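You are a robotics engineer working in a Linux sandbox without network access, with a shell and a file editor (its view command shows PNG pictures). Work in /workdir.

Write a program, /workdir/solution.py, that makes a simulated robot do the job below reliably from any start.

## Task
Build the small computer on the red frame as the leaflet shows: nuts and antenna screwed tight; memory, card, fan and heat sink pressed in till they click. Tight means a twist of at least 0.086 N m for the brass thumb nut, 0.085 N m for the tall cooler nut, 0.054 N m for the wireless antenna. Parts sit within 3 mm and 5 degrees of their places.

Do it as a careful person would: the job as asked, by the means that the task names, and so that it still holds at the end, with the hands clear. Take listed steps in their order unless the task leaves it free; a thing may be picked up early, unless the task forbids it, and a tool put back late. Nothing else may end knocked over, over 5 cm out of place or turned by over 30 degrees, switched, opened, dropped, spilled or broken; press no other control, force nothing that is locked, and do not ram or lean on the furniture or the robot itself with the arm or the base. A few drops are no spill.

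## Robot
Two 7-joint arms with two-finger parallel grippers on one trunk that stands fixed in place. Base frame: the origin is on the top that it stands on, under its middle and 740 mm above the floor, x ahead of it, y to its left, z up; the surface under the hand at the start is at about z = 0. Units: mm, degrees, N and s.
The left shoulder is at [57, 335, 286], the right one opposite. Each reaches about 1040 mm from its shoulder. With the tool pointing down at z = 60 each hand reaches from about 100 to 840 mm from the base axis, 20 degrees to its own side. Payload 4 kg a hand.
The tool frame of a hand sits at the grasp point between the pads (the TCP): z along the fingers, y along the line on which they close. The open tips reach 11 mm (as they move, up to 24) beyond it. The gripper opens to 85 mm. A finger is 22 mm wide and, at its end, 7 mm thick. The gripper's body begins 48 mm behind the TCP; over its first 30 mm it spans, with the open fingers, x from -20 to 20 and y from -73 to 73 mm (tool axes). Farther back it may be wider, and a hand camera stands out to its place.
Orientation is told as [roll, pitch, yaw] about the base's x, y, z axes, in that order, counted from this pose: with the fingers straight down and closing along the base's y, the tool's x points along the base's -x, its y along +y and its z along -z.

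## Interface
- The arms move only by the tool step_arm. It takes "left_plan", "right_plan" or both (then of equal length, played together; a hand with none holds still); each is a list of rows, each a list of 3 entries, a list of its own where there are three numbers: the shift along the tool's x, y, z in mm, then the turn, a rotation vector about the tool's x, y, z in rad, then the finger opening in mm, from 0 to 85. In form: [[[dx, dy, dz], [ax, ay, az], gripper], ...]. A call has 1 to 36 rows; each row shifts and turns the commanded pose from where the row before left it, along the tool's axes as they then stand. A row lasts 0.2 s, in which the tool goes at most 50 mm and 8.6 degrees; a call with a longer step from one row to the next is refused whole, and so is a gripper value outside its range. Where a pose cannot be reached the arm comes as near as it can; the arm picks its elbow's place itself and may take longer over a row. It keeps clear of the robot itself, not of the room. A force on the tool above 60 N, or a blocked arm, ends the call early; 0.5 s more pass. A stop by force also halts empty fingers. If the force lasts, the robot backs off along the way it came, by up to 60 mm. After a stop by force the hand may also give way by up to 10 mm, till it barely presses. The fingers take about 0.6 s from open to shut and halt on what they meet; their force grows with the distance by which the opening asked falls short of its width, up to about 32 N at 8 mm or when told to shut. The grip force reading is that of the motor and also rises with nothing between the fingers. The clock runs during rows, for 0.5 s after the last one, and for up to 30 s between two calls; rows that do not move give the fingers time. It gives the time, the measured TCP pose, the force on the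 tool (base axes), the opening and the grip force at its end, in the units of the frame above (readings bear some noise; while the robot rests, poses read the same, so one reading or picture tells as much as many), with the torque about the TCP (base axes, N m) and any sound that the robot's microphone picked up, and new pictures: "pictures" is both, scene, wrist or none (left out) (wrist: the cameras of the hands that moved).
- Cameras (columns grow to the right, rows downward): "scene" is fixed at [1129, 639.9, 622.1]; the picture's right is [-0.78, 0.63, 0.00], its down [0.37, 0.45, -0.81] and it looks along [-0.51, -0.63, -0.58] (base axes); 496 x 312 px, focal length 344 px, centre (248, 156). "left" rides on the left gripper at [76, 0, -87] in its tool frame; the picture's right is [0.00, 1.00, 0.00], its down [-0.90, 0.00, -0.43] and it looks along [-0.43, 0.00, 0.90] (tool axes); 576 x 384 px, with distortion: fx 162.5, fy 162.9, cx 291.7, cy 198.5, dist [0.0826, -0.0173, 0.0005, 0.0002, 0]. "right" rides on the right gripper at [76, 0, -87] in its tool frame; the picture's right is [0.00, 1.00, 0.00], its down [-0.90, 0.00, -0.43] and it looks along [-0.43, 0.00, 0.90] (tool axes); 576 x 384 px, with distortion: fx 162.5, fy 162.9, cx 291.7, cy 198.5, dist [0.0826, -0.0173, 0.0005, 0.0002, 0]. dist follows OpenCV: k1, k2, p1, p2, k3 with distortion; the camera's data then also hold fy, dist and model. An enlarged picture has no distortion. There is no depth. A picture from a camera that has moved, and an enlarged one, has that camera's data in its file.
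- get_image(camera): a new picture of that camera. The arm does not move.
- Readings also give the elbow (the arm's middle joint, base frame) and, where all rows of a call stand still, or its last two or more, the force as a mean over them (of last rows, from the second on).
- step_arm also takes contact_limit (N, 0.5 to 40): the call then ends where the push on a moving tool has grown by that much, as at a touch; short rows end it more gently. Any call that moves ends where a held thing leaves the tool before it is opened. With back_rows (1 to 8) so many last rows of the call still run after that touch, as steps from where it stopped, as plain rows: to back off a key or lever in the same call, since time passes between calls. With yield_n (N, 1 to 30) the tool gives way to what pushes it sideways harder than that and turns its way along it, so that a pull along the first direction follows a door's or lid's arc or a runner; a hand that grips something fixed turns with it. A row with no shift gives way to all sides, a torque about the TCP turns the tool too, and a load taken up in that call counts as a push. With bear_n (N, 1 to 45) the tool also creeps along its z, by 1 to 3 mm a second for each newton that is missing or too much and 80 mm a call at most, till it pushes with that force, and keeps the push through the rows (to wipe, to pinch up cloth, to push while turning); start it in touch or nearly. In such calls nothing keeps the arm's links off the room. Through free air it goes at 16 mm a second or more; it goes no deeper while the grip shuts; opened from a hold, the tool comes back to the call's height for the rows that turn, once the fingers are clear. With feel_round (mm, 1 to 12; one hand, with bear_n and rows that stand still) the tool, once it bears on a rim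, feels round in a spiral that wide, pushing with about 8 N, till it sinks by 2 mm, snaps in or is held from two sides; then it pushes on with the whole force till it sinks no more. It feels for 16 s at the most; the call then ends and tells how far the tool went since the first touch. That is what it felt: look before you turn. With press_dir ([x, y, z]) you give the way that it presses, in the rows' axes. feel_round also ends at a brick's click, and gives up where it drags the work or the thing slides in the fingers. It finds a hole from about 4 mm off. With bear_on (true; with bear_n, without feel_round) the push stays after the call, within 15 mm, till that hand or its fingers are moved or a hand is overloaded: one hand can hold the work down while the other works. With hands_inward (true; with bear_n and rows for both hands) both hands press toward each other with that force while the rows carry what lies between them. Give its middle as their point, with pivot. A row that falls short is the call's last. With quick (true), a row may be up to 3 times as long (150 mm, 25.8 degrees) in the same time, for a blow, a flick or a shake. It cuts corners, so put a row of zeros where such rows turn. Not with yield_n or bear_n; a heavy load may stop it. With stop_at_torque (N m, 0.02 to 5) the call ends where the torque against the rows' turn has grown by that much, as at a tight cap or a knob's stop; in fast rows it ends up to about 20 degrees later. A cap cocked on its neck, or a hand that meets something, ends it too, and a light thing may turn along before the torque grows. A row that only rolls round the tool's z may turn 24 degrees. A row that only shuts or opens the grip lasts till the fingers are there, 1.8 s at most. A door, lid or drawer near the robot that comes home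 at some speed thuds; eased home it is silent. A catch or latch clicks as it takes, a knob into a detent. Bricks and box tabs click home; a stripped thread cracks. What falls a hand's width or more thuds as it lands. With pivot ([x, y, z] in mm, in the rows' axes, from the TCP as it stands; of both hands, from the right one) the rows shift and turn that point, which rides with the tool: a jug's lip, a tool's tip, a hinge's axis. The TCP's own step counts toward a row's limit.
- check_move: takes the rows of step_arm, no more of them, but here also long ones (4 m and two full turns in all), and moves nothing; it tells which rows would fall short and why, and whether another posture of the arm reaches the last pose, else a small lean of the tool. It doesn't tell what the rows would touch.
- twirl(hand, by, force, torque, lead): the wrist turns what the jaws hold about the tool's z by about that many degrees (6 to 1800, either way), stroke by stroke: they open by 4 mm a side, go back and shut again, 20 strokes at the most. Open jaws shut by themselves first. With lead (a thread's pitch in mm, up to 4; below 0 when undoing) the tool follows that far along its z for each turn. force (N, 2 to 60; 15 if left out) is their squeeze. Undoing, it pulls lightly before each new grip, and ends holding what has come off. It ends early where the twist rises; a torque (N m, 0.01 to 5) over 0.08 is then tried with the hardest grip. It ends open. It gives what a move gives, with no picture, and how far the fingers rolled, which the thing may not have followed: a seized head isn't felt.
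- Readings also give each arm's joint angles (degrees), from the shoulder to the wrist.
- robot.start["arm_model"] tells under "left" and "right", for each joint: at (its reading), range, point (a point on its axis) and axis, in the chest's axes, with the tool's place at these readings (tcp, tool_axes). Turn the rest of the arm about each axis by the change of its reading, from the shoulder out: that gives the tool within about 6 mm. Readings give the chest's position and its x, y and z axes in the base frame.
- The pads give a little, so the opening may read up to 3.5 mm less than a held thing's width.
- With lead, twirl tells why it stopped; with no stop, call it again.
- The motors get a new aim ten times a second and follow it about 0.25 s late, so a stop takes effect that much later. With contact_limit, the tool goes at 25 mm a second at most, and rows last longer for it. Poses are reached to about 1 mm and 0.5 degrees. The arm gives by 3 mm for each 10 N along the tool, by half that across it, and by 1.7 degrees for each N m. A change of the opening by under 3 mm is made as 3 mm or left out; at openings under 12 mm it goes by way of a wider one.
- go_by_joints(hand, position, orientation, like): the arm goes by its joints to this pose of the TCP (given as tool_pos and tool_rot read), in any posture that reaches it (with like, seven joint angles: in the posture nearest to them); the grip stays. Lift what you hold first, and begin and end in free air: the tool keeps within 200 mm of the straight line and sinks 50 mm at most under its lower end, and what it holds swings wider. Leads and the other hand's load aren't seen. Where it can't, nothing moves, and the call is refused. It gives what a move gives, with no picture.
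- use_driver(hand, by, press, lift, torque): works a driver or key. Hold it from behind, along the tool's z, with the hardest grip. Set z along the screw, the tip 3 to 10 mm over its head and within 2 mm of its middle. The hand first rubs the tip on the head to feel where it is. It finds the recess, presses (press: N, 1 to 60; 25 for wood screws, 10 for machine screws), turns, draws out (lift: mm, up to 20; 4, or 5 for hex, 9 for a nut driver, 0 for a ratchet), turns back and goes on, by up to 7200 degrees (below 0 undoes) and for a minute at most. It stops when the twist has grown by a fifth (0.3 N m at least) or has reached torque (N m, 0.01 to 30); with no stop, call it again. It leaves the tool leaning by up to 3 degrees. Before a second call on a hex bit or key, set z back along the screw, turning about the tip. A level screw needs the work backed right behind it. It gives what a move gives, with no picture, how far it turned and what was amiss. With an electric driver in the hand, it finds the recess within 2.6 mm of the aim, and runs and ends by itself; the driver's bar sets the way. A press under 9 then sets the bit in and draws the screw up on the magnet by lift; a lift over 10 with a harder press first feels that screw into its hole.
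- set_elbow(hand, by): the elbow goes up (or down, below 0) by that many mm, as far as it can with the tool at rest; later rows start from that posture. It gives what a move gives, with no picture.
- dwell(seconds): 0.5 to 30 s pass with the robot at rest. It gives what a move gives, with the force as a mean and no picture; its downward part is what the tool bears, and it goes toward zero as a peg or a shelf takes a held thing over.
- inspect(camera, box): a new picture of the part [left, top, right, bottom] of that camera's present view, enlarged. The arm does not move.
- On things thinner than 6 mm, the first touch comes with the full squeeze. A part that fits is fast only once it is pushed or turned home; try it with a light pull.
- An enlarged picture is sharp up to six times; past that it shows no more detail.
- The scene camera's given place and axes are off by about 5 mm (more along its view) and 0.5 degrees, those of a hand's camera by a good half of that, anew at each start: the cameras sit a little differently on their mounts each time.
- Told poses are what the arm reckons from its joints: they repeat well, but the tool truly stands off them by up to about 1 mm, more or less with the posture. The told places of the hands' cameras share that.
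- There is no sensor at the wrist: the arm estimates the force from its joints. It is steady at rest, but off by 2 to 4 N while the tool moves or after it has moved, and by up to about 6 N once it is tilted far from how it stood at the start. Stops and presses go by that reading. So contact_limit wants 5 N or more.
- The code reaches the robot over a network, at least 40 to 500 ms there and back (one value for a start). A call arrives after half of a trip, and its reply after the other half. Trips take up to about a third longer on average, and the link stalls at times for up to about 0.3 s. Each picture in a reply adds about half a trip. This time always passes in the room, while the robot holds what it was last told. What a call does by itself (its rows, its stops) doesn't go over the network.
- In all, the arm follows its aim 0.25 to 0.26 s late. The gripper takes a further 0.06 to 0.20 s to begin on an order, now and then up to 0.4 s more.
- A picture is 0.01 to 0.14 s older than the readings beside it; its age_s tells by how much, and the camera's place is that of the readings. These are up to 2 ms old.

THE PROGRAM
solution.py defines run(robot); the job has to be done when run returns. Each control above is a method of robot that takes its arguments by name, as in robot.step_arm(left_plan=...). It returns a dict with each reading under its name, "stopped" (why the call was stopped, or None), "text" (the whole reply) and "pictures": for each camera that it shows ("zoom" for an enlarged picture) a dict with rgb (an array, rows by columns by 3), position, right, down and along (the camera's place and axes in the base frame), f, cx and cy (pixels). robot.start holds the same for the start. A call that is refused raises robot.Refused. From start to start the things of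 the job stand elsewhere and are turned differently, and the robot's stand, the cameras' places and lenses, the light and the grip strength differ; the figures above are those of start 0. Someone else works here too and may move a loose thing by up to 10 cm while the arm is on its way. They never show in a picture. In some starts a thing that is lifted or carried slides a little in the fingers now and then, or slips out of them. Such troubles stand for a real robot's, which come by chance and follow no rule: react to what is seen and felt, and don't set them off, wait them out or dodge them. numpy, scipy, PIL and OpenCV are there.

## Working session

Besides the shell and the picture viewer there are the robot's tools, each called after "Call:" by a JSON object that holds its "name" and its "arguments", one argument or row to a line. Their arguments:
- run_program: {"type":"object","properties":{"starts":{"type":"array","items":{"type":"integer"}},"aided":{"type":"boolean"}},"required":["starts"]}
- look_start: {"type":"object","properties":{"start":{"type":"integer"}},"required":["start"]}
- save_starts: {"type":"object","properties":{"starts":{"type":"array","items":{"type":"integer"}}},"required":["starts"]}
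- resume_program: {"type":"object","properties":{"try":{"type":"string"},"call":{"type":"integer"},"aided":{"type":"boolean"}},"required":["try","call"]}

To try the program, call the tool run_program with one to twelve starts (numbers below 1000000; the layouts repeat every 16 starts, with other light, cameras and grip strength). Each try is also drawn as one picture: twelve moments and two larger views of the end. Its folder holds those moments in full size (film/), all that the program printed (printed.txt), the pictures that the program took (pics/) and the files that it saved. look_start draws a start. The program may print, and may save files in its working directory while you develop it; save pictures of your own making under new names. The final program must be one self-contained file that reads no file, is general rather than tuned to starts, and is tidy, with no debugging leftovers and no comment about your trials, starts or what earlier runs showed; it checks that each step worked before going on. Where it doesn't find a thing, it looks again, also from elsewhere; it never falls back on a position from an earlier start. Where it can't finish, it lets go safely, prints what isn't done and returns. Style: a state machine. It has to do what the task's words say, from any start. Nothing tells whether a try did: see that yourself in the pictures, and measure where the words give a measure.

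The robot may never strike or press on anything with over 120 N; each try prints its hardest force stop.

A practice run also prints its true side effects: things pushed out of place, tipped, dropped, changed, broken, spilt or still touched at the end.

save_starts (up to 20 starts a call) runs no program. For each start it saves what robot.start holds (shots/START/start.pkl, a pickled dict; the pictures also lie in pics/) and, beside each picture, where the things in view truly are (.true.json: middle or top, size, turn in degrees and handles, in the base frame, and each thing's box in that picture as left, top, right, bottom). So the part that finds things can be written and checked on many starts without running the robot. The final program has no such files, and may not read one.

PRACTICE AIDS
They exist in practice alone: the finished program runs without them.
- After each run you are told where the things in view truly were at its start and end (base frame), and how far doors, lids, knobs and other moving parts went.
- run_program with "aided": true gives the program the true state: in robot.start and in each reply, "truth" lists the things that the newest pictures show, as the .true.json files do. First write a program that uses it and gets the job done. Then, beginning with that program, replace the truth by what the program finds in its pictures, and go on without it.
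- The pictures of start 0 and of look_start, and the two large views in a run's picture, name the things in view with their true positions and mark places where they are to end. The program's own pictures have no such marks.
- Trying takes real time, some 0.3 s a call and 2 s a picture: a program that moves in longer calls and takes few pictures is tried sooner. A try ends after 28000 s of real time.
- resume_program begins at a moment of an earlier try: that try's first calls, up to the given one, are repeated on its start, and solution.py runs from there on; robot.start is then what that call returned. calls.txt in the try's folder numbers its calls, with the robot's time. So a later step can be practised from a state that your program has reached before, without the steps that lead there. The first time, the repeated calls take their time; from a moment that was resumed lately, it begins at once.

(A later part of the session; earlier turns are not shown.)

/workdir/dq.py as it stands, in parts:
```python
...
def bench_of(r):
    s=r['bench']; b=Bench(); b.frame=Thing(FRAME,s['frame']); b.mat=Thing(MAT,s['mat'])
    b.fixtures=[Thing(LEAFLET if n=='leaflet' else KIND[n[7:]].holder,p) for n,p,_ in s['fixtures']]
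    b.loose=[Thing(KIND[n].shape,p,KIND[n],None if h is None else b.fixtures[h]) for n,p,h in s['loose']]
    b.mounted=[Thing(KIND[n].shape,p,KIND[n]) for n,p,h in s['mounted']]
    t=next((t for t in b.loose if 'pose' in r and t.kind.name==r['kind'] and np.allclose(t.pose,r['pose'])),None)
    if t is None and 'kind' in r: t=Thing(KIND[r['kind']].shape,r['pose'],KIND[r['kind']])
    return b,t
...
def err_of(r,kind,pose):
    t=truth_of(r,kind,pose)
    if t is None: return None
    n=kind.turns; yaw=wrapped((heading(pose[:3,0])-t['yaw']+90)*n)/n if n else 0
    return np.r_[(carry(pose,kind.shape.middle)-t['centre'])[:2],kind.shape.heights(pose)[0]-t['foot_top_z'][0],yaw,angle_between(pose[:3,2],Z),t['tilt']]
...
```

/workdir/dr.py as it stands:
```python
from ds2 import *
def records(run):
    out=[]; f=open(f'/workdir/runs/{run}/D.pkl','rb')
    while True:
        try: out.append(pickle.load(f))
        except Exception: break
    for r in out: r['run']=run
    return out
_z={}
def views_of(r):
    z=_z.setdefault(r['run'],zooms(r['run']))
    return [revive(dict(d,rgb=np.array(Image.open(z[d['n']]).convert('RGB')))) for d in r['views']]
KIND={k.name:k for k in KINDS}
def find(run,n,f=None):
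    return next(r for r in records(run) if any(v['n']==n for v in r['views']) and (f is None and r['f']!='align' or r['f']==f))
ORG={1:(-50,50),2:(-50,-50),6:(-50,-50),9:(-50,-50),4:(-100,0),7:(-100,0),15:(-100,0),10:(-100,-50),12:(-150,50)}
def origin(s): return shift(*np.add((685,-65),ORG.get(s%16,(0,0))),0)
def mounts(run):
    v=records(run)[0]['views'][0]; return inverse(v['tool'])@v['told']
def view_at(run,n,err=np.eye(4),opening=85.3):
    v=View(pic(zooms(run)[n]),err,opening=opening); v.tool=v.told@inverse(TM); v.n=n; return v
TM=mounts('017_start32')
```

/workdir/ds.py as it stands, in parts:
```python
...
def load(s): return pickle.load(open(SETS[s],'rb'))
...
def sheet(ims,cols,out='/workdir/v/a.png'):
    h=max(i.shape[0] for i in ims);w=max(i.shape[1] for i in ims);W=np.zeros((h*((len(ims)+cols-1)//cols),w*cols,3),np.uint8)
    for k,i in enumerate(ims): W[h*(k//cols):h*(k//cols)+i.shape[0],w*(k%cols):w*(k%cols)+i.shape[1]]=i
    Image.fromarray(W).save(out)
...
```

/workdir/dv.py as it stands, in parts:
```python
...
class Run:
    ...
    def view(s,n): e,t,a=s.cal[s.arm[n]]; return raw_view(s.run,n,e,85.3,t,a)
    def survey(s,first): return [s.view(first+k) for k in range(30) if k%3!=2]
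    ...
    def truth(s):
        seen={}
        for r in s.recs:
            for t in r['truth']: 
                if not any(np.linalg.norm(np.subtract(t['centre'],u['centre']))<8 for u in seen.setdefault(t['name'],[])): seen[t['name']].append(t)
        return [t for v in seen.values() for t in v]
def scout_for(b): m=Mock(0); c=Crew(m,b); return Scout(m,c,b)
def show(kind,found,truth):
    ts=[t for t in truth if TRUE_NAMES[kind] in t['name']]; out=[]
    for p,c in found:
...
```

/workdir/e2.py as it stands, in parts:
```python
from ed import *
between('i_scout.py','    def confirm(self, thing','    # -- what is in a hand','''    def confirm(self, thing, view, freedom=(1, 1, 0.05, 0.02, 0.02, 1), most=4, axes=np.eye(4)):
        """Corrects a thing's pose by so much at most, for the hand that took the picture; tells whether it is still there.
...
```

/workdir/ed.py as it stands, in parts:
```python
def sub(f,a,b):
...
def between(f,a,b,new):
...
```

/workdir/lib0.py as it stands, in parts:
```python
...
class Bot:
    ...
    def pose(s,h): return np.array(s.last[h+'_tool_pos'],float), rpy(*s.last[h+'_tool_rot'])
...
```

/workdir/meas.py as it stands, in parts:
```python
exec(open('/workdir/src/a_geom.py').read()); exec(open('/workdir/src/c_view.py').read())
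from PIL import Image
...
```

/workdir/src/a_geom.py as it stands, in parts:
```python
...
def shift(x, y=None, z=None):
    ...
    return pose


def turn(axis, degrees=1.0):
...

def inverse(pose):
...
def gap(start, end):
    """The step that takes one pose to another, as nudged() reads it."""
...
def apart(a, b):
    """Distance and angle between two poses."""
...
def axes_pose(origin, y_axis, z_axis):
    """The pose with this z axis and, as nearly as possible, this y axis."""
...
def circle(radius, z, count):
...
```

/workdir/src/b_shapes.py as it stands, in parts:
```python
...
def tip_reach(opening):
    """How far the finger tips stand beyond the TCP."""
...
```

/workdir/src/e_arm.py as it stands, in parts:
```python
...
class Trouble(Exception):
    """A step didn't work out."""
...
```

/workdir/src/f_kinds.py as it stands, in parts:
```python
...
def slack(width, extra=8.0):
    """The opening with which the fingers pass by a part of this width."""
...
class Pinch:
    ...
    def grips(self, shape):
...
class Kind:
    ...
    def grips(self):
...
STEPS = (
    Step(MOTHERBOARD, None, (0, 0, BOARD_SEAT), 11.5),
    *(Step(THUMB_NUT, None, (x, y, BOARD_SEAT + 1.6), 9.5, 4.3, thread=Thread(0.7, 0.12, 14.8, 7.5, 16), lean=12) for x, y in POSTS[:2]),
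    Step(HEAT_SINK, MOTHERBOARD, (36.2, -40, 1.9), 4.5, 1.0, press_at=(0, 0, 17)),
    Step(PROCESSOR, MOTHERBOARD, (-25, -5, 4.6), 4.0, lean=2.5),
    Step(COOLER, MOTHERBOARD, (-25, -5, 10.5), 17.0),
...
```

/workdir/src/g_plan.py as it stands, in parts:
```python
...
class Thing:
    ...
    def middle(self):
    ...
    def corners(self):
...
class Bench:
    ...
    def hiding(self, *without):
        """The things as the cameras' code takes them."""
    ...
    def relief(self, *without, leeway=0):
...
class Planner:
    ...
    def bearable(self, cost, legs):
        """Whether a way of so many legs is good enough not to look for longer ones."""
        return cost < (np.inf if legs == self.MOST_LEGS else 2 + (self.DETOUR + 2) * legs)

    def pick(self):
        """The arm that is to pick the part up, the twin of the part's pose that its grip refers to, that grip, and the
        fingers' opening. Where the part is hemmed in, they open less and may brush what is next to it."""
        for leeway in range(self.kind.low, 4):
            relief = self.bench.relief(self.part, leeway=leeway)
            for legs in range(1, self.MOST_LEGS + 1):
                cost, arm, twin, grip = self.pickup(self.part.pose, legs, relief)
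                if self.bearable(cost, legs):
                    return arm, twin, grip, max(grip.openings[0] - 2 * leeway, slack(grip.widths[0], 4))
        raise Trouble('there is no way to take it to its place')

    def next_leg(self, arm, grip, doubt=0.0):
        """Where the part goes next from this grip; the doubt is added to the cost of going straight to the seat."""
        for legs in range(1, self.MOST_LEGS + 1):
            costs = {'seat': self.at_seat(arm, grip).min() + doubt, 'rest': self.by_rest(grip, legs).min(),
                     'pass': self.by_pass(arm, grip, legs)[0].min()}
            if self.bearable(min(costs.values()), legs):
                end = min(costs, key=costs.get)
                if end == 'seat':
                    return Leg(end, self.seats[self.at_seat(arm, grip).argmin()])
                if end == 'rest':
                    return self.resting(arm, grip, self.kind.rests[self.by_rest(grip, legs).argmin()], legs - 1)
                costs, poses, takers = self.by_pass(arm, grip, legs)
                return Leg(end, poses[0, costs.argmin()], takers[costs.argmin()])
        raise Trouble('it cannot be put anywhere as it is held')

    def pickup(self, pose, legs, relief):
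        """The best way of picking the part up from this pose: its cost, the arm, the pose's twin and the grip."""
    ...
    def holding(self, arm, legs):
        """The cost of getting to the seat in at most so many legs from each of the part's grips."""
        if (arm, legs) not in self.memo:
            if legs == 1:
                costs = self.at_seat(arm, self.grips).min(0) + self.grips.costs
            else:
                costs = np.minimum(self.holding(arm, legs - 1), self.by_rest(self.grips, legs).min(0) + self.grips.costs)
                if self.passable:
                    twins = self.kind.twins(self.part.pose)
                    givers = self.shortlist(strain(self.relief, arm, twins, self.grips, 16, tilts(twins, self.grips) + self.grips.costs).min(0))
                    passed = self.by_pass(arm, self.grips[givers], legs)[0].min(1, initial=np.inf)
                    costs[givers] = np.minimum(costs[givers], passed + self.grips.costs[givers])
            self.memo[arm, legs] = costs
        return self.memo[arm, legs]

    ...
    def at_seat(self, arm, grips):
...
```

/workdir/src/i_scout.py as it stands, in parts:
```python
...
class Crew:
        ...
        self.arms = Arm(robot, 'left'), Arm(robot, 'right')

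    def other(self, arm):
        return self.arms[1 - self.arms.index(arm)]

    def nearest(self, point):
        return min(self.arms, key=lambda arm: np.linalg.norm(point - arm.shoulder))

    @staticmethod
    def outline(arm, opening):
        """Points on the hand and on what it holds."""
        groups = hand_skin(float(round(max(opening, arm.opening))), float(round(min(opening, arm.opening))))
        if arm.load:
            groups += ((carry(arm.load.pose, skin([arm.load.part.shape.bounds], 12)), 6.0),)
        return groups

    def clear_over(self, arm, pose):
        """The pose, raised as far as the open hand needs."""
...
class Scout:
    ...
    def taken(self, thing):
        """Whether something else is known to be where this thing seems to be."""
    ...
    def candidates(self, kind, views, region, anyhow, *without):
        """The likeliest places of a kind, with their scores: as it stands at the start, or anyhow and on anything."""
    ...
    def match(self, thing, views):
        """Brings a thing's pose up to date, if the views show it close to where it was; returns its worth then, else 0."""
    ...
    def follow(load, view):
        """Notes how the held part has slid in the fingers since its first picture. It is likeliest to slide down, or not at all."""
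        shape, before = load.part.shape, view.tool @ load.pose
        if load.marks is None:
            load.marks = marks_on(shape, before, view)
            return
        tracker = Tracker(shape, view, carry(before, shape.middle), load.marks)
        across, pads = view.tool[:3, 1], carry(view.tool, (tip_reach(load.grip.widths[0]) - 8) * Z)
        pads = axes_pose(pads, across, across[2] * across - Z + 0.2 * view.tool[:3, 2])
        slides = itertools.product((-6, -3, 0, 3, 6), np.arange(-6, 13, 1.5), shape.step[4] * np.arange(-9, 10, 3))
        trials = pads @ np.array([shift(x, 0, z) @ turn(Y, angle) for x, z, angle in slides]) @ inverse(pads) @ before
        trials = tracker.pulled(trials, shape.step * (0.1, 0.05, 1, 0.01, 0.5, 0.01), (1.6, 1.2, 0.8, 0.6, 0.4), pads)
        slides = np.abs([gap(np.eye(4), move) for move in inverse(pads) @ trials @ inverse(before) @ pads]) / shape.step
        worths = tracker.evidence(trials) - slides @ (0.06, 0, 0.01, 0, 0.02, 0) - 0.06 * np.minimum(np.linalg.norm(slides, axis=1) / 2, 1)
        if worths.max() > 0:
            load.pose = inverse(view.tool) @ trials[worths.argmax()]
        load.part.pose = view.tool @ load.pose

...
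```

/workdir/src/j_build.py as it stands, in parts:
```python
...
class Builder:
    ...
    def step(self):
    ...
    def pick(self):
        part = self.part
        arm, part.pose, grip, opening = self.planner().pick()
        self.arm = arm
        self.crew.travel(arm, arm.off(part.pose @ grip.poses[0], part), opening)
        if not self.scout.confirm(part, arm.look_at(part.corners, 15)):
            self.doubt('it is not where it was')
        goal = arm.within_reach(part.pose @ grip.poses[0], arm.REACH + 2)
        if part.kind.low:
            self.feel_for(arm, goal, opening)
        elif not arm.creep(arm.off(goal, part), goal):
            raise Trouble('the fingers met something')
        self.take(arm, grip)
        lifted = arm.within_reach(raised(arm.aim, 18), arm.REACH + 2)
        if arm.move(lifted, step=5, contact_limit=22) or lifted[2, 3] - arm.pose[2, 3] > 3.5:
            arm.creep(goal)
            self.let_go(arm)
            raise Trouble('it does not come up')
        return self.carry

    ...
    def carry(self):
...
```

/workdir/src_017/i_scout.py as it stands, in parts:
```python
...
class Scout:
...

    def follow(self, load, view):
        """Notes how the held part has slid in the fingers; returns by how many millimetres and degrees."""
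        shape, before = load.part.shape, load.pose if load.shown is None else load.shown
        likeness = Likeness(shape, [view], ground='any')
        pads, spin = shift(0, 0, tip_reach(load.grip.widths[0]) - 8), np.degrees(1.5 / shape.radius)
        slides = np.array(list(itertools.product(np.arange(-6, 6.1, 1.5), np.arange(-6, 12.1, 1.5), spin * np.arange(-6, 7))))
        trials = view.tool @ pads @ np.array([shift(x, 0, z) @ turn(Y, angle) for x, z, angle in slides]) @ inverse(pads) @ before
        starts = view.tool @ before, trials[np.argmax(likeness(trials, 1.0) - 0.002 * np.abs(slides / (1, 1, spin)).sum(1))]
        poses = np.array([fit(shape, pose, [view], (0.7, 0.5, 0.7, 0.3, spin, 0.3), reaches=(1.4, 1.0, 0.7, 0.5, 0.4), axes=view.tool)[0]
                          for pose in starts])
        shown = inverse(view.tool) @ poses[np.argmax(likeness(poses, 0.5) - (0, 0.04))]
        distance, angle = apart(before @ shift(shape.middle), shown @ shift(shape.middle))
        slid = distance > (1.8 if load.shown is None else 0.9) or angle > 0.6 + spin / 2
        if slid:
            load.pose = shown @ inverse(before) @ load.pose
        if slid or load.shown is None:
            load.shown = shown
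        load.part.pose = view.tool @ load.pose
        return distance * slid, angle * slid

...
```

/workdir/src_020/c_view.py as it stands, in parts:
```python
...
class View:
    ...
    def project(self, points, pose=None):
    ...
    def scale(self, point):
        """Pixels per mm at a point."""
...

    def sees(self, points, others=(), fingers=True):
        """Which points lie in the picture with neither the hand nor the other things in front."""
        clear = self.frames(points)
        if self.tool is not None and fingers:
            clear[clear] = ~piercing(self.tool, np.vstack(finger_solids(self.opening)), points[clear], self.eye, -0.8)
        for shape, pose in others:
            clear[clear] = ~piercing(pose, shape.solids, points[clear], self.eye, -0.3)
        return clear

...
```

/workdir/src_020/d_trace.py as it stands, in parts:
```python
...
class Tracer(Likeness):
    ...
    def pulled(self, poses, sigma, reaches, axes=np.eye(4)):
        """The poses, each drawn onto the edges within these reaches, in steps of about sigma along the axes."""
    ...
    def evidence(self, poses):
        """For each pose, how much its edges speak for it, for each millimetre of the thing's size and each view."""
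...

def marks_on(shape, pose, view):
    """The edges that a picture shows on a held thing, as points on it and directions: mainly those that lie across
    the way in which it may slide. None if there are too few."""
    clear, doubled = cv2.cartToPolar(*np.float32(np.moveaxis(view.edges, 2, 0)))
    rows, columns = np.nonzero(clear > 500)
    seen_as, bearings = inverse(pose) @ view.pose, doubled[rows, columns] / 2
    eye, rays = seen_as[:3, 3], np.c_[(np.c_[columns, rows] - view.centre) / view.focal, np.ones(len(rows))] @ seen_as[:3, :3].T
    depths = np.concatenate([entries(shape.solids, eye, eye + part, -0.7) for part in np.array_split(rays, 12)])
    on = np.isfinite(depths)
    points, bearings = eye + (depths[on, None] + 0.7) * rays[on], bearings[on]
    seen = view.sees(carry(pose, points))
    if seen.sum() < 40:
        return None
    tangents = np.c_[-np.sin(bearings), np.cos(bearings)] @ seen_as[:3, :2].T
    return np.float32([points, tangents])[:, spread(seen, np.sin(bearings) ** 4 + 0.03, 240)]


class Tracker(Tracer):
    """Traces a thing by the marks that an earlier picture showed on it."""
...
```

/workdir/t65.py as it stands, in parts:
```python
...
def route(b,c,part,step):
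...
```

```bash
cd /workdir && cat > t75.py <<'EOF'
from dv import *
def case(s,pic,wide,survey,close):
    R=Run(f'020_start{s}'); r=find(R.run,pic); b,t=bench_of(r); b.loose.remove(t); sc=scout_for(b); T=R.truth(); k=t.kind
    t0=time.process_time(); f=sc.candidates(k,[R.view(n) for n in wide],t.middle[:2,None]+(-125,125),True,t.holder); print(s,'wide %.0fs'%(time.process_time()-t0),show(k,f,T),flush=True)
    region=np.transpose([b.mat.corners.min(0)-(170,90,0),b.mat.corners.max(0)+90])[:2]
    t0=time.process_time(); g=sc.candidates(k,R.survey(survey),region,True); print(s,'survey %.0fs'%(time.process_time()-t0),show(k,g,T),flush=True)
    for p,c in (f+g)*bool(close):
        if '*' in show(k,[(p,c)],T):
            u=replace(t,pose=p,examined=True); w=sc.match(u,[R.view(n) for n in close]); print('   match',show(k,[(p,c)],T),'->',show(k,[(u.pose,w)],T),'taken',sc.taken(u),flush=True)
            if w:
                b.loose.append(u)
                from t65 import route
                try: print('   ',route(b,sc.crew,u,next(x for x in STEPS if x.kind is k)))
                except Trouble as e: print('   ',e)
                b.loose.remove(u)
for a in sys.argv[1:]:
    {'67':lambda:case(67,91,(93,94),99,(91,92)),'74':lambda:case(74,84,(86,87),92,(88,89)),'78':lambda:case(78,160,(162,163),168,())}[a]()
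EOF
export OMP_NUM_THREADS=1; (python3 t75.py 67 > v/o1.txt 2>&1 &) ; python3 t75.py 74 78; cat v/o1.txt
```

```text
74 wide 2s 0.73*2mm/169:155 0.55*13mm/177:155 0.47*17mm/162:155
74 survey 7s 0.73*15mm/158:155 0.72 0.71*14mm/173:155 0.71 0.62*14mm/159:155 0.71 0.71
   match 0.73*2mm/169:155 -> 0.00*2mm/169:155 taken False
   match 0.55*13mm/177:155 -> 0.00*13mm/177:155 taken True
   match 0.47*17mm/162:155 -> 0.00*17mm/162:155 taken False
   match 0.73*15mm/158:155 -> 0.27*3mm/150:155 taken False
    L5/w40>pass>s0 
   match 0.71*14mm/173:155 -> 0.00*14mm/173:155 taken False
   match 0.62*14mm/159:155 -> 0.00*14mm/159:155 taken True
78 wide 2s 0.45 0.46 0.53 0.44 0.38 0.52 0.38 0.37
78 survey 12s 0.59*3mm/91:90 0.58 0.68 0.45 0.46 0.56 0.43 0.45
67 wide 2s 0.63*4mm/15:42 0.57 0.47*7mm/11:14 0.55 0.54
67 survey 8s 0.70*1mm/30:42 0.71 0.59*10mm/10:14 0.37*20mm/176:42 0.71 0.43 0.71 0.40
   match 0.63*4mm/15:42 -> 0.49*0mm/43:42 taken False
    there is no way to take it to its place
   match 0.47*7mm/11:14 -> 0.45*0mm/43:42 taken False
    there is no way to take it to its place
   match 0.70*1mm/30:42 -> 0.45*0mm/43:42 taken False
    there is no way to take it to its place
   match 0.59*10mm/10:14 -> 0.48*0mm/43:42 taken False
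    there is no way to take it to its place
   match 0.37*20mm/176:42 -> 0.48*0mm/43:42 taken False
    there is no way to take it to its place
```

```bash
cd /workdir && cat > e3.py <<'EOF'
from ed import *
sub('g_plan.py',"        return cost < (np.inf if legs == self.MOST_LEGS else","        return cost < (np.inf if legs in (0, self.MOST_LEGS) else")
between('g_plan.py',"        fingers' opening. Where the part is hemmed in","    def next_leg(",'''        fingers' opening. Where the part is hemmed in, they open less and may brush what is next to it. Where no grip
        leads on to the seat, any will do to get the part out into the open."""
        leeways = range(self.kind.low, 4)
        for leeway, legs in (*itertools.product(leeways, range(1, self.MOST_LEGS + 1)), *itertools.product(leeways, (0,))):
            cost, arm, twin, grip = self.pickup(self.part.pose, legs, self.bench.relief(self.part, leeway=leeway))
            if self.bearable(cost, legs):
                return arm, twin, grip, max(grip.openings[0] - 2 * leeway, slack(grip.widths[0], 4))
        raise Trouble('there is no way to take hold of it')

''')
sub('g_plan.py','''        if (arm, legs) not in self.memo:
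            if legs == 1:
                costs = self.at_seat(arm, self.grips).min(0) + self.grips.costs
''','''        if (arm, legs) not in self.memo:
            if legs <= 1:
                costs = self.grips.costs + (self.at_seat(arm, self.grips).min(0) if legs else 0)
''')
sub('j_build.py',"        if part.kind.low:\n","        if part.kind.low and abs(part.pose[2, 2]) > 0.99:\n")
EOF
PYTHONPATH=/workdir python3 e3.py && ./build.sh && cat > t76.py <<'EOF'
import re,glob,sys
for f in sorted(glob.glob(f'runs/{sys.argv[1]}_start*/log.txt')):
    k=''; prev=''
    for l in open(f):
        m=re.match(r'== (\w+) (.*?) t\d',l)
        if m: k=m[2]; st=m[1]
        m=re.match(r'  FOLLOW pic (\d+) (first|slid (\S+) (\S+))\s*(NO MARKS)?\s*(.*)',l)
        if m:
            e=re.match(r'err \[(.*?)\] foot (\S+) yaw (\S+) tilt (\d+)/(\d+)',m[6]); bad=''
            if e:
                d=sum(float(x)**2 for x in e[1].split())**.5
                if d>2.2 or abs(float(e[3]))>3 and int(e[5])<30 or abs(int(e[4])-int(e[5]))>4 or abs(float(e[2]))>3: bad='BAD'
            if m[5] or bad or m[3] and (float(m[3])>1.5 or float(m[4])>3): print(f[14:16],k.split()[-1],st,m[1],m[2],m[5] or '',re.sub(' +',' ',m[6]),bad)
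EOF
python3 t76.py 020; export OMP_NUM_THREADS=1; python3 t75.py 67 | tail -3
```

```text
65 sink put_down 78 slid 8.8 20.0  err [-0.4 -0.5] foot -8.6 yaw -0.1 tilt 20/1 BAD
65 sink put_down 79 slid 0.6 1.4  err [ 1.5 -0.3] foot -2.8 yaw +0.0 tilt 1/20 BAD
65 sink pick 83 first  err [-1.5 3.9] foot -7.3 yaw -0.8 tilt 109/1 BAD
65 sink put_down 84 slid 0.0 0.0  err [ 2.1 -4.2] foot +0.7 yaw -0.8 tilt 90/18 BAD
67 motherboard line_up 47 slid 6.0 0.1  err [1.1 0.2] foot -0.5 yaw +0.5 tilt 0/1 
67 nut line_up 56 slid 3.1 0.7  err [-0.4 -0.2] foot -1.0 yaw +0.0 tilt 1/1 
67 card pass_on 306 slid 0.0 0.0  err [ 1.1 -0.8] foot +5.6 yaw -24.9 tilt 53/53 BAD
67 card pass_on 308 first  err [ 0.9 -0.6] foot +5.9 yaw -24.4 tilt 53/53 BAD
67 card pass_on 309 slid 0.0 0.0  err [0.8 0.3] foot +6.4 yaw -24.2 tilt 53/53 BAD
67 card line_up 310 slid 0.1 0.1  err [0.5 2.5] foot +1.3 yaw +0.0 tilt 0/0 BAD
68 card pass_on 156 slid 0.3 0.1  err [0.9 0.3] foot +6.6 yaw +7.6 tilt 47/47 BAD
68 card pass_on 158 first  err [0.7 0.4] foot +6.2 yaw +7.6 tilt 47/47 BAD
68 card pass_on 159 slid 0.1 0.1  err [ 0.4 -0.2] foot +6.1 yaw +7.6 tilt 47/47 BAD
69 processor pick 92 first  err [-1. 2.5] foot +0.5 yaw -0.4 tilt 6/5 BAD
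72 nut line_up 68 slid 3.9 11.4  err [ 0.6 -1.9] foot +1.9 yaw +0.0 tilt 12/2 BAD
72 nut line_up 69 slid 0.2 0.5  err [-0.6 -2.7] foot +3.7 yaw +0.0 tilt 1/13 BAD
72 nut line_up 70 slid 0.3 0.1  err [-0.8 -2.6] foot +4.0 yaw +0.0 tilt 0/14 BAD
72 antenna line_up 329 slid 2.6 5.2  err [-0.1 0. ] foot +0.4 yaw +0.0 tilt 5/0 BAD
72 antenna put_down 330 slid 2.3 5.0  err [-0.1 -0.8] foot -1.2 yaw +0.0 tilt 5/5 
72 antenna line_up 332 slid 6.8 17.1  err [ 2.8 -2.7] foot -5.2 yaw +0.0 tilt 17/0 BAD
72 antenna line_up 333 slid 7.4 17.9  err [ 0.3 -0.8] foot -2.5 yaw +0.0 tilt 18/18 
73 processor line_up 91 slid 2.9 6.3  err [-0.9 -1. ] foot +2.6 yaw +0.1 tilt 6/9 
74 module pick 286 first  err [-0.9 -3.2] foot -0.6 yaw +0.1 tilt 6/7 BAD
74 module line_up 287 slid 7.3 0.4  err [-0.3 0.3] foot +0.4 yaw -0.0 tilt 0/1 
75 card pass_on 153 slid 0.1 0.1  err [1.1 0.3] foot +5.8 yaw -0.2 tilt 45/46 BAD
75 card pass_on 155 first  err [-0.5 0.9] foot +4.7 yaw -1.0 tilt 45/46 BAD
75 card pass_on 156 slid 0.0 0.2  err [-0.1 0.8] foot +4.5 yaw -0.9 tilt 45/46 BAD
76 nut pick 57 first  err [0.2 2.2] foot +0.6 yaw +0.0 tilt 1/0 BAD
76 nut line_up 58 slid 0.2 0.3  err [ 2.5 -0.1] foot +0.4 yaw +0.0 tilt 1/0 BAD
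76 nut line_up 59 slid 0.5 1.2  err [2.9 0.3] foot +0.5 yaw +0.0 tilt 1/1 BAD
76 card pass_on 145 slid 0.0 0.0  err [0.3 0.4] foot +7.0 yaw -9.4 tilt 40/40 BAD
76 card pass_on 147 first  err [-0.2 0.2] foot +6.5 yaw -9.2 tilt 40/40 BAD
76 card pass_on 148 slid 0.1 0.1  err [-0. -0.4] foot +6.7 yaw -9.4 tilt 40/40 BAD
    it cannot be put anywhere as it is held
   match 0.37*20mm/176:42 -> 0.48*0mm/43:42 taken False
    it cannot be put anywhere as it is held
```

```bash
cd /workdir && cat > t77.py <<'EOF'
from dq import *
ims=[]
for a in sys.argv[2:]:
    s,n=a.split(':'); run=f'{sys.argv[1]}_start{s}'; rs=[r for r in records(run) if r['f']=='follow']; i=next(i for i,r in enumerate(rs) if r['views'][0]['n']==int(n)); r=rs[i]
    r0=next(q for q in rs[i::-1] if q['marks'] is None); k=KIND[r['kind']]
    for q,pose in ((r0,r0['pose']),(r,r['pose']),(r,r['out'])):
        v=views_of(q)[0]; P=v.tool@pose; c=v.project(carry(P,k.shape.middle)[None])[0]; h=k.shape.radius*1.25*v.scale(carry(P,k.shape.middle)); M=np.array([[200/h,0,200-c[0]*200/h],[0,200/h,200-c[1]*200/h]])
        im=np.ascontiguousarray(np.uint8(255*(cv2.warpAffine(v.rgb,M,(400,400),flags=cv2.INTER_CUBIC)/255)**.7))
        for x,y in v.project(carry(P,r['marks'][0]))@M[:,:2].T+M[:,2]: cv2.circle(im,(int(x),int(y)),1,(255,0,255),-1)
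        ims.append(im)
sheet(ims,3)
EOF
OMP_NUM_THREADS=1 python3 t77.py 020 65:78 72:68 72:332 73:91
```

```text
(no output)
```

View /workdir/v/a.png

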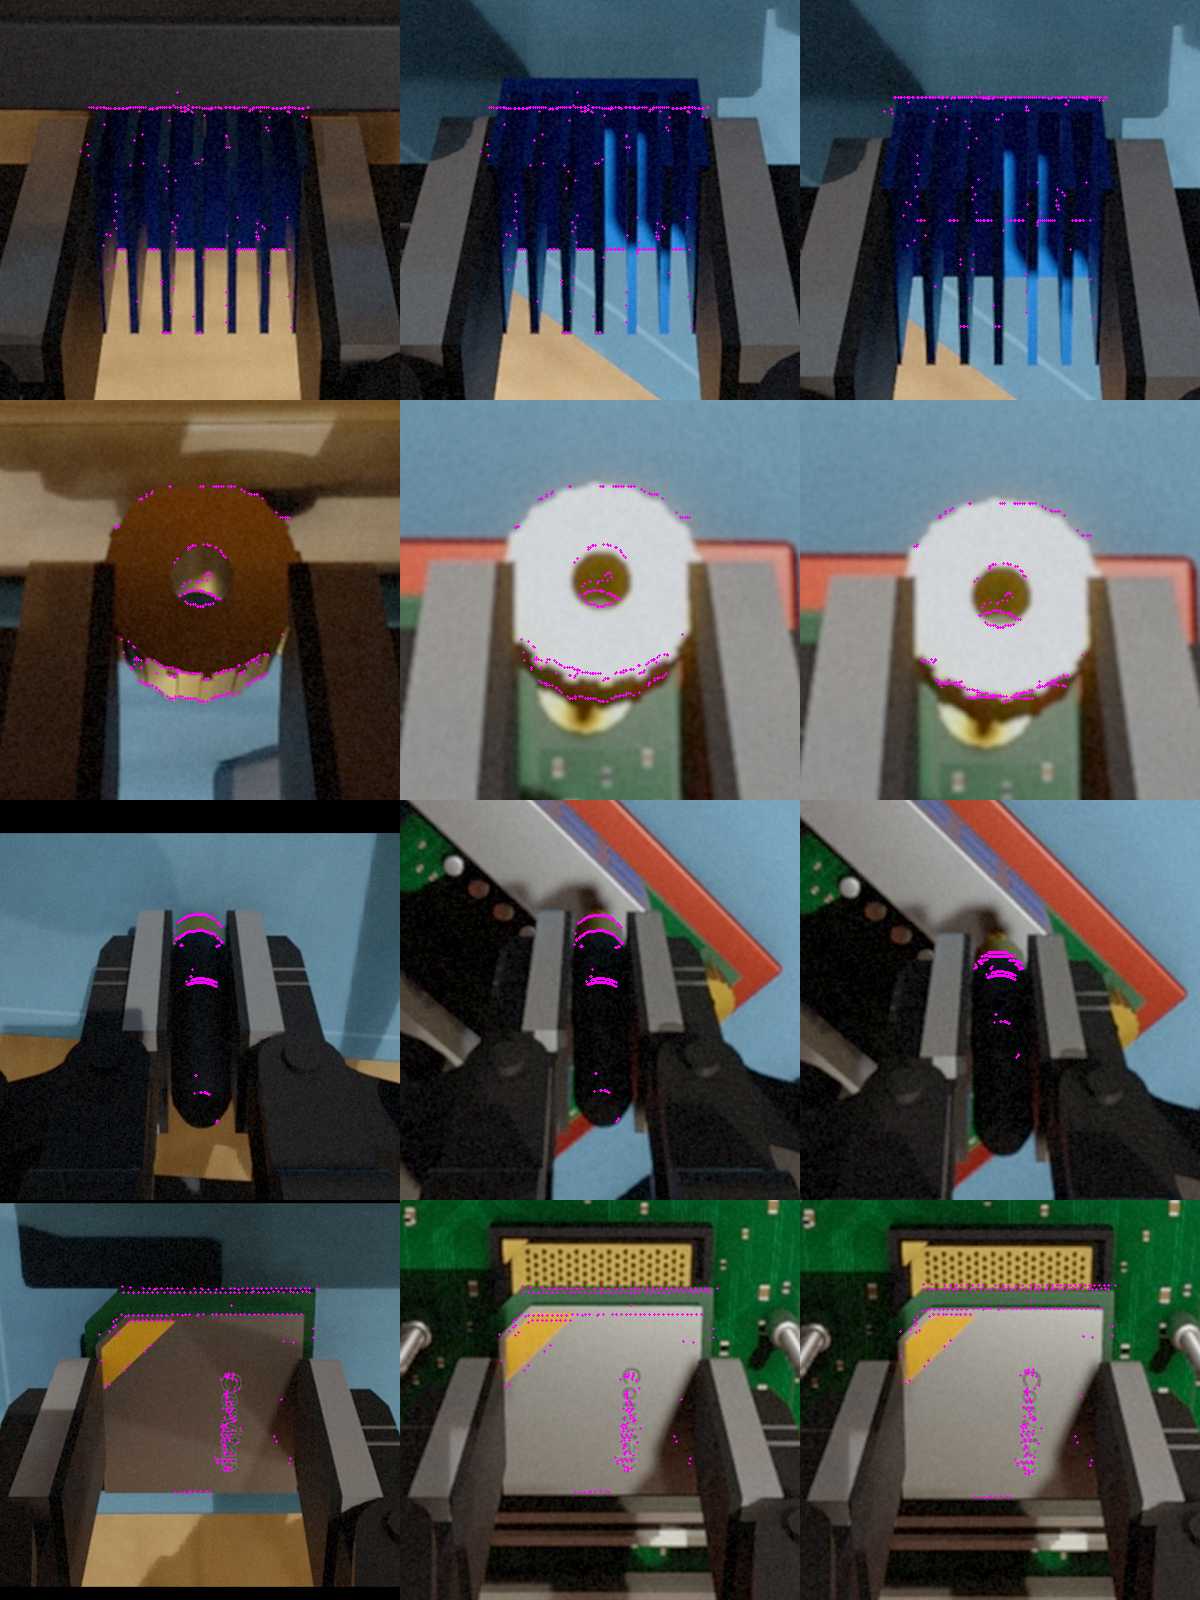

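```bash
cd /workdir && cat > t78.py <<'EOF'
from dq import *
out=[]
for run in sys.argv[2:]:
    for r in records(run):
        if r['f']!='follow' or r['marks'] is None: continue
        if apart(inverse(r['pose']),inverse(r['out']))[0]<1.2 and apart(r['pose'],r['out'])[1]<2: continue
        k=KIND[r['kind']]; shape=k.shape; view=views_of(r)[0]; before=view.tool@r['pose']
        tracker = Tracker(shape, view, carry(before, shape.middle), r['marks'])
        across, pads = view.tool[:3, 1], carry(view.tool, (tip_reach(r['width']) - 8) * Z)
        pads = axes_pose(pads, across, across[2] * across - Z + 0.2 * view.tool[:3, 2])
        slides = itertools.product((-6, -3, 0, 3, 6), np.arange(-6, 13, 1.5), shape.step[4] * np.arange(-9, 10, 3))
        trials = pads @ np.array([shift(x, 0, z) @ turn(Y, angle) for x, z, angle in slides]) @ inverse(pads) @ before
        trials = tracker.pulled(trials, shape.step * (0.1, 0.05, 1, 0.01, 0.5, 0.01), (1.6, 1.2, 0.8, 0.6, 0.4), pads)
        g=np.array([gap(np.eye(4), move) for move in inverse(pads) @ trials @ inverse(before) @ pads]); s=np.abs(g)/shape.step; e=tracker.evidence(trials)
        def best(m):
            if not m.any(): return '-'
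            i=np.flatnonzero(m)[e[m].argmax()]; er=err_of(r,k,trials[i]); return '%.2f (x%.1f z%.1f r%.1f=%.1fst; err %.1f %.1f t%.0f/%.0f)'%(e[i],g[i,0],g[i,2],g[i,4],s[i,4],np.hypot(*er[:2]),er[2],er[4],er[5])
        print(run[:3],run[9:],r['views'][0]['n'],k.name.split()[-1],'still %.2f'%tracker.evidence(before[None])[0],'| shift',best((s[:,4]<1)&(s[:,0]<1.5)),'| any',best(s[:,0]<99),flush=True)
EOF
export OMP_NUM_THREADS=1; python3 t78.py x $(cd runs; ls -d 020_start* 018_start*) 2>&1 | cut -c1-200
```

```text
018 48 126 nut still -0.51 | shift -0.08 (x-0.3 z5.4 r3.3=0.7st; err 2.1 -7.2 t3/1) | any -0.03 (x2.5 z9.5 r-22.3=5.0st; err 1.9 -12.0 t22/1)
018 48 185 nut still -0.68 | shift -0.40 (x-0.3 z11.0 r1.5=0.6st; err 0.4 -13.1 t2/4) | any -0.26 (x7.4 z11.4 r-31.0=11.1st; err 0.9 -12.7 t31/4)
018 48 197 nut still -0.16 | shift -0.11 (x0.2 z-3.1 r-0.9=0.3st; err 1.0 1.2 t1/6) | any -0.03 (x-5.9 z5.0 r-25.4=9.1st; err 12.6 -7.3 t25/6)
018 48 336 module still -0.84 | shift -0.72 (x0.2 z2.6 r-0.5=0.5st; err 1.9 -5.5 t0/0) | any -0.53 (x-6.5 z-7.0 r8.7=10.6st; err 2.5 -4.6 t9/0)
018 48 465 drive still -0.67 | shift -0.60 (x0.1 z11.9 r-0.1=0.1st; err 1.2 -15.9 t0/3) | any -0.54 (x-6.1 z8.0 r5.8=6.1st; err 4.0 -11.6 t6/3)
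018 48 485 drive still -0.90 | shift -0.82 (x-0.3 z7.4 r0.4=0.5st; err 0.5 -13.6 t1/5) | any -0.76 (x-0.0 z4.3 r8.5=9.1st; err 6.0 -9.4 t9/5)
018 51 158 card still 0.16 | shift 0.16 (x-0.1 z0.2 r-0.1=0.2st; err 0.5 6.5 t53/53) | any 0.45 (x-6.0 z6.1 r-4.4=5.8st; err 6.6 1.1 t53/53)
018 54 56 nut still 0.50 | shift 0.53 (x0.2 z0.2 r-3.1=0.7st; err 1.0 -0.0 t3/1) | any 0.55 (x3.4 z-2.2 r8.6=1.9st; err 3.2 -0.1 t8/1)
018 54 57 nut still 0.62 | shift 0.63 (x-0.2 z-0.1 r2.2=0.5st; err 1.2 0.8 t2/4) | any 0.66 (x-3.2 z0.8 r3.1=0.7st; err 4.2 0.1 t3/4)
018 54 67 nut still -0.34 | shift 0.86 (x0.5 z-6.0 r-2.8=0.6st; err 0.7 3.9 t3/0) | any 1.05 (x2.2 z-0.4 r11.3=2.5st; err 2.2 -0.2 t11/0)
018 54 91 cooler still -0.47 | shift 0.43 (x0.1 z4.5 r0.1=0.1st; err 0.9 0.1 t0/0) | any 0.43 (x0.1 z4.5 r0.1=0.1st; err 0.9 0.1 t0/0)
018 59 56 nut still -0.93 | shift 0.95 (x-0.1 z-3.0 r1.1=0.2st; err 1.4 0.3 t1/0) | any 0.95 (x-0.1 z-3.0 r1.1=0.2st; err 1.4 0.3 t1/0)
018 61 48 motherboard still -0.14 | shift 0.32 (x0.3 z3.1 r0.3=0.7st; err 1.1 0.5 t0/0) | any 0.32 (x0.3 z3.1 r0.3=0.7st; err 1.1 0.5 t0/0)
018 61 74 nut still -0.82 | shift 0.82 (x0.0 z4.2 r0.3=0.1st; err 2.1 0.6 t1/6) | any 0.82 (x0.0 z4.2 r0.3=0.1st; err 2.1 0.6 t1/6)
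018 61 75 nut still 0.22 | shift 0.81 (x-0.6 z1.7 r3.9=0.9st; err 1.5 -0.8 t4/7) | any 0.84 (x1.1 z-1.2 r6.6=1.5st; err 1.7 1.9 t7/7)
018 61 81 nut still -0.20 | shift -0.26 (x1.4 z8.6 r-1.7=0.4st; err 2.1 -5.5 t2/9) | any 0.79 (x-0.3 z1.7 r-9.8=2.2st; err 0.7 1.0 t10/9)
018 61 82 nut still 0.23 | shift 0.29 (x-1.3 z2.9 r-0.7=0.1st; err 1.4 -2.5 t1/7) | any 0.78 (x-2.1 z4.7 r-21.1=4.7st; err 4.1 -4.7 t21/7)
018 61 83 nut still -0.60 | shift 0.28 (x1.0 z1.8 r-4.1=0.9st; err 1.6 -1.8 t4/8) | any 0.83 (x2.3 z-7.1 r4.2=0.9st; err 1.3 7.2 t4/8)
018 61 110 sink still -0.50 | shift 0.61 (x-0.0 z2.5 r2.2=0.7st; err 0.7 -0.2 t2/0) | any 0.89 (x3.2 z0.7 r25.2=7.8st; err 4.4 -1.8 t25/0)
018 61 218 supply still -0.52 | shift 0.61 (x-0.0 z6.6 r0.1=0.1st; err 0.7 -1.3 t0/0) | any 0.61 (x-0.0 z6.6 r0.1=0.1st; err 0.7 -1.3 t0/0)
018 63 52 nut still 0.68 | shift 0.77 (x-0.2 z-3.8 r1.5=0.3st; err 0.3 4.9 t1/0) | any 0.77 (x-0.2 z-3.8 r1.5=0.3st; err 0.3 4.9 t1/0)
018 63 133 antenna still 0.11 | shift 0.25 (x0.3 z-1.2 r1.8=0.9st; err 0.3 0.3 t2/0) | any 0.37 (x-3.5 z6.8 r-2.7=1.4st; err 3.3 -7.8 t3/0)
020 65 78 sink still -0.12 | shift 0.12 (x0.0 z6.2 r-1.0=0.3st; err 0.2 -6.1 t1/1) | any 0.38 (x0.3 z7.0 r-38.1=11.8st; err 1.2 -11.8 t38/1)
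020 67 47 motherboard still -0.21 | shift 0.32 (x0.2 z6.0 r-0.1=0.3st; err 1.1 -0.5 t0/1) | any 0.33 (x0.3 z5.7 r-1.0=2.1st; err 1.2 -1.1 t1/1)
020 67 56 nut still -0.86 | shift 0.82 (x-0.2 z-5.6 r0.6=0.1st; err 1.7 2.5 t1/1) | any 1.01 (x-2.3 z-2.2 r-0.7=0.2st; err 0.5 -1.0 t1/1)
020 72 68 nut still 0.49 | shift 0.77 (x-0.4 z-1.8 r1.7=0.4st; err 0.7 3.4 t2/2) | any 0.88 (x0.4 z0.8 r11.4=2.6st; err 2.0 1.9 t12/2)
020 72 329 antenna still 0.22 | shift 0.24 (x0.0 z-0.2 r0.2=0.1st; err 0.8 -1.1 t0/0) | any 0.56 (x0.0 z13.7 r-17.3=9.1st; err 4.0 -15.0 t17/0)
020 72 330 antenna still 0.28 | shift 0.28 (x0.0 z-0.3 r0.1=0.1st; err 0.8 0.9 t0/5) | any 0.58 (x-2.4 z5.7 r-3.0=1.6st; err 2.4 -5.2 t3/5)
020 72 332 antenna still -0.13 | shift -0.05 (x-0.2 z1.1 r-1.1=0.6st; err 0.9 -1.9 t1/0) | any 0.39 (x2.9 z-1.7 r-17.8=9.4st; err 6.7 1.0 t18/0)
020 72 333 antenna still 0.10 | shift 0.26 (x-0.0 z2.0 r-1.4=0.7st; err 5.6 -5.6 t1/18) | any 0.97 (x-2.8 z-2.1 r17.9=9.4st; err 0.9 -2.5 t18/18)
020 73 91 processor still -0.15 | shift 0.38 (x0.0 z3.5 r-0.6=0.3st; err 1.3 1.9 t1/9) | any 0.56 (x1.0 z0.8 r-6.3=3.1st; err 1.4 2.6 t6/9)
020 74 287 module still -0.31 | shift 0.50 (x-0.2 z7.7 r0.3=0.4st; err 0.5 0.1 t0/1) | any 0.50 (x-0.2 z7.7 r0.3=0.4st; err 0.5 0.1 t0/1)
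```

```bash
cd /workdir && grep -n "def piercing" -A12 src/a_geom.py; grep -n "def entries" -A14 src/a_geom.py; cat > e3.py <<'EOF'
from ed import *
sub('d_trace.py',"def marks_on(shape, pose, view):","def marks_on(shape, pose, view, others):")
sub('d_trace.py',"    seen = view.sees(carry(pose, points))\n","    seen = view.sees(carry(pose, points), others, spare=2.5)\n")
sub('c_view.py',"def sees(self, points, others=(), fingers=True):","def sees(self, points, others=(), fingers=True, spare=0.3):")
sub('c_view.py',"self.eye, -0.3)","self.eye, -spare)")
sub('i_scout.py',"    @staticmethod\n    def follow(load, view):","    def follow(self, load, view):")
sub('i_scout.py','''It is likeliest to slide down, or not at all."""''','''It is likeliest to slide down, or not at
        all, and hardly turns unless it has met something."""''')
sub('i_scout.py',"marks_on(shape, before, view)","marks_on(shape, before, view, self.bench.hiding(load.part))")
between('i_scout.py',"        worths = tracker.evidence(trials) - slides @","            load.pose = inverse(view.tool)",'''        doubts = slides @ (0.06, 0, 0.01, 0, 0.03 if load.misses else 0.07, 0) + 0.06 * np.minimum(np.linalg.norm(slides, axis=1), 2)
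        worths = tracker.evidence(trials) - doubts
        if worths.max() > 0:
''')
EOF
PYTHONPATH=/workdir python3 e3.py && ./build.sh && export OMP_NUM_THREADS=1 && (python3 t16.py 0 5 1 > v/o1.txt 2>&1 &); python3 t65.py 1 2 10 2>&1 | tail -30; cat v/o1.txt
```

```text
137:def piercing(pose, boxes, points, eye, margin=0.2):
138-    """Which lines of sight from the points to the eye pass through one of the boxes (given in pose's frame)."""
139-    if not len(boxes):
140-        return np.zeros(len(points), bool)
141-    back, hit = inverse(pose), np.ones(len(points), bool)
142-    points, eye = carry(back, points), carry(back, eye)
143-    for group in (np.array([[boxes[:, 0].min(0), boxes[:, 1].max(0)]]), boxes):
144-        hit[hit] = entries(group, points[hit], eye, margin) < 1
145-    return hit
146-
147-
148-class Shape:
149-    """A rigid thing as the cameras see it: edges to fit, solids that hide, and coloured surface spots."""
128:def entries(boxes, starts, ends, margin):
129-    """For each line from a start to an end, the share of the way at which it first meets one of the boxes; infinite if never."""
130-    ways = np.where(np.abs(ends - starts) < 1e-9, 1e-9, ends - starts)[:, None]
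131-    starts = np.atleast_2d(starts)[:, None]
132-    a, b = (boxes[:, 0] + margin - starts) / ways, (boxes[:, 1] - margin - starts) / ways
133-    enter, leave = np.minimum(a, b).max(2), np.maximum(a, b).min(2)
134-    return np.where((enter < leave) & (leave > 0), enter, np.inf).min(1)
135-
136-
137-def piercing(pose, boxes, points, eye, margin=0.2):
138-    """Which lines of sight from the points to the eye pass through one of the boxes (given in pose's frame)."""
139-    if not len(boxes):
140-        return np.zeros(len(points), bool)
141-    back, hit = inverse(pose), np.ones(len(points), bool)
142-    points, eye = carry(back, points), carry(back, eye)
10 tall cooler nut 1 [531. -86.  44.] foot 26 moved there is no room to put it down
10 graphics card 2 [ 468. -109.   22.] foot 14  there is no way to take hold of it
10 graphics card 3 [ 488. -172.   34.] foot 26  there is no way to take hold of it
motherboard0 2/2 0s; nut0 4/4 7s; nut1 4/4 21s; nut2 4/4 12s; sink0 2/2 1s; sink1 2/2 4s; sink2 2/2 3s; sink3 2/2 3s; processor0 2/2 0s; processor1 2/2 0s; cooler0 2/2 1s; cooler1 2/2 3s; cooler2 2/2 2s; cooler3 2/2 2s; nut0 4/4 5s; nut1 3/4 11s; nut2 4/4 12s; fan0 2/2 1s; fan1 2/2 2s; fan2 2/2 2s; module1 4/4 2s; module2 4/4 1s; card2 1/2 1s; card3 1/2 1s; drive1 4/4 1s; supply0 2/2 0s; supply1 2/2 3s; supply2 2/2 2s; supply3 2/2 0s
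  cpu grip off by [ 0.   0.   1.3 -0.   0.   0. ] [40.] left 5
The computer is built.
0 t 1202 calls 457 pics 149 cpu 146 rss 200
  cpu grip off by [ 0.   0.   1.3  0.  -0.  -0. ] [40.] left 5
The computer is built.
5 t 1128 calls 424 pics 142 cpu 37 rss 205
  cpu grip off by [ 0.   0.   1.3  0.   0.  -0. ] [40.] left 5
The computer is built.
1 t 1151 calls 439 pics 148 cpu 37 rss 208
```

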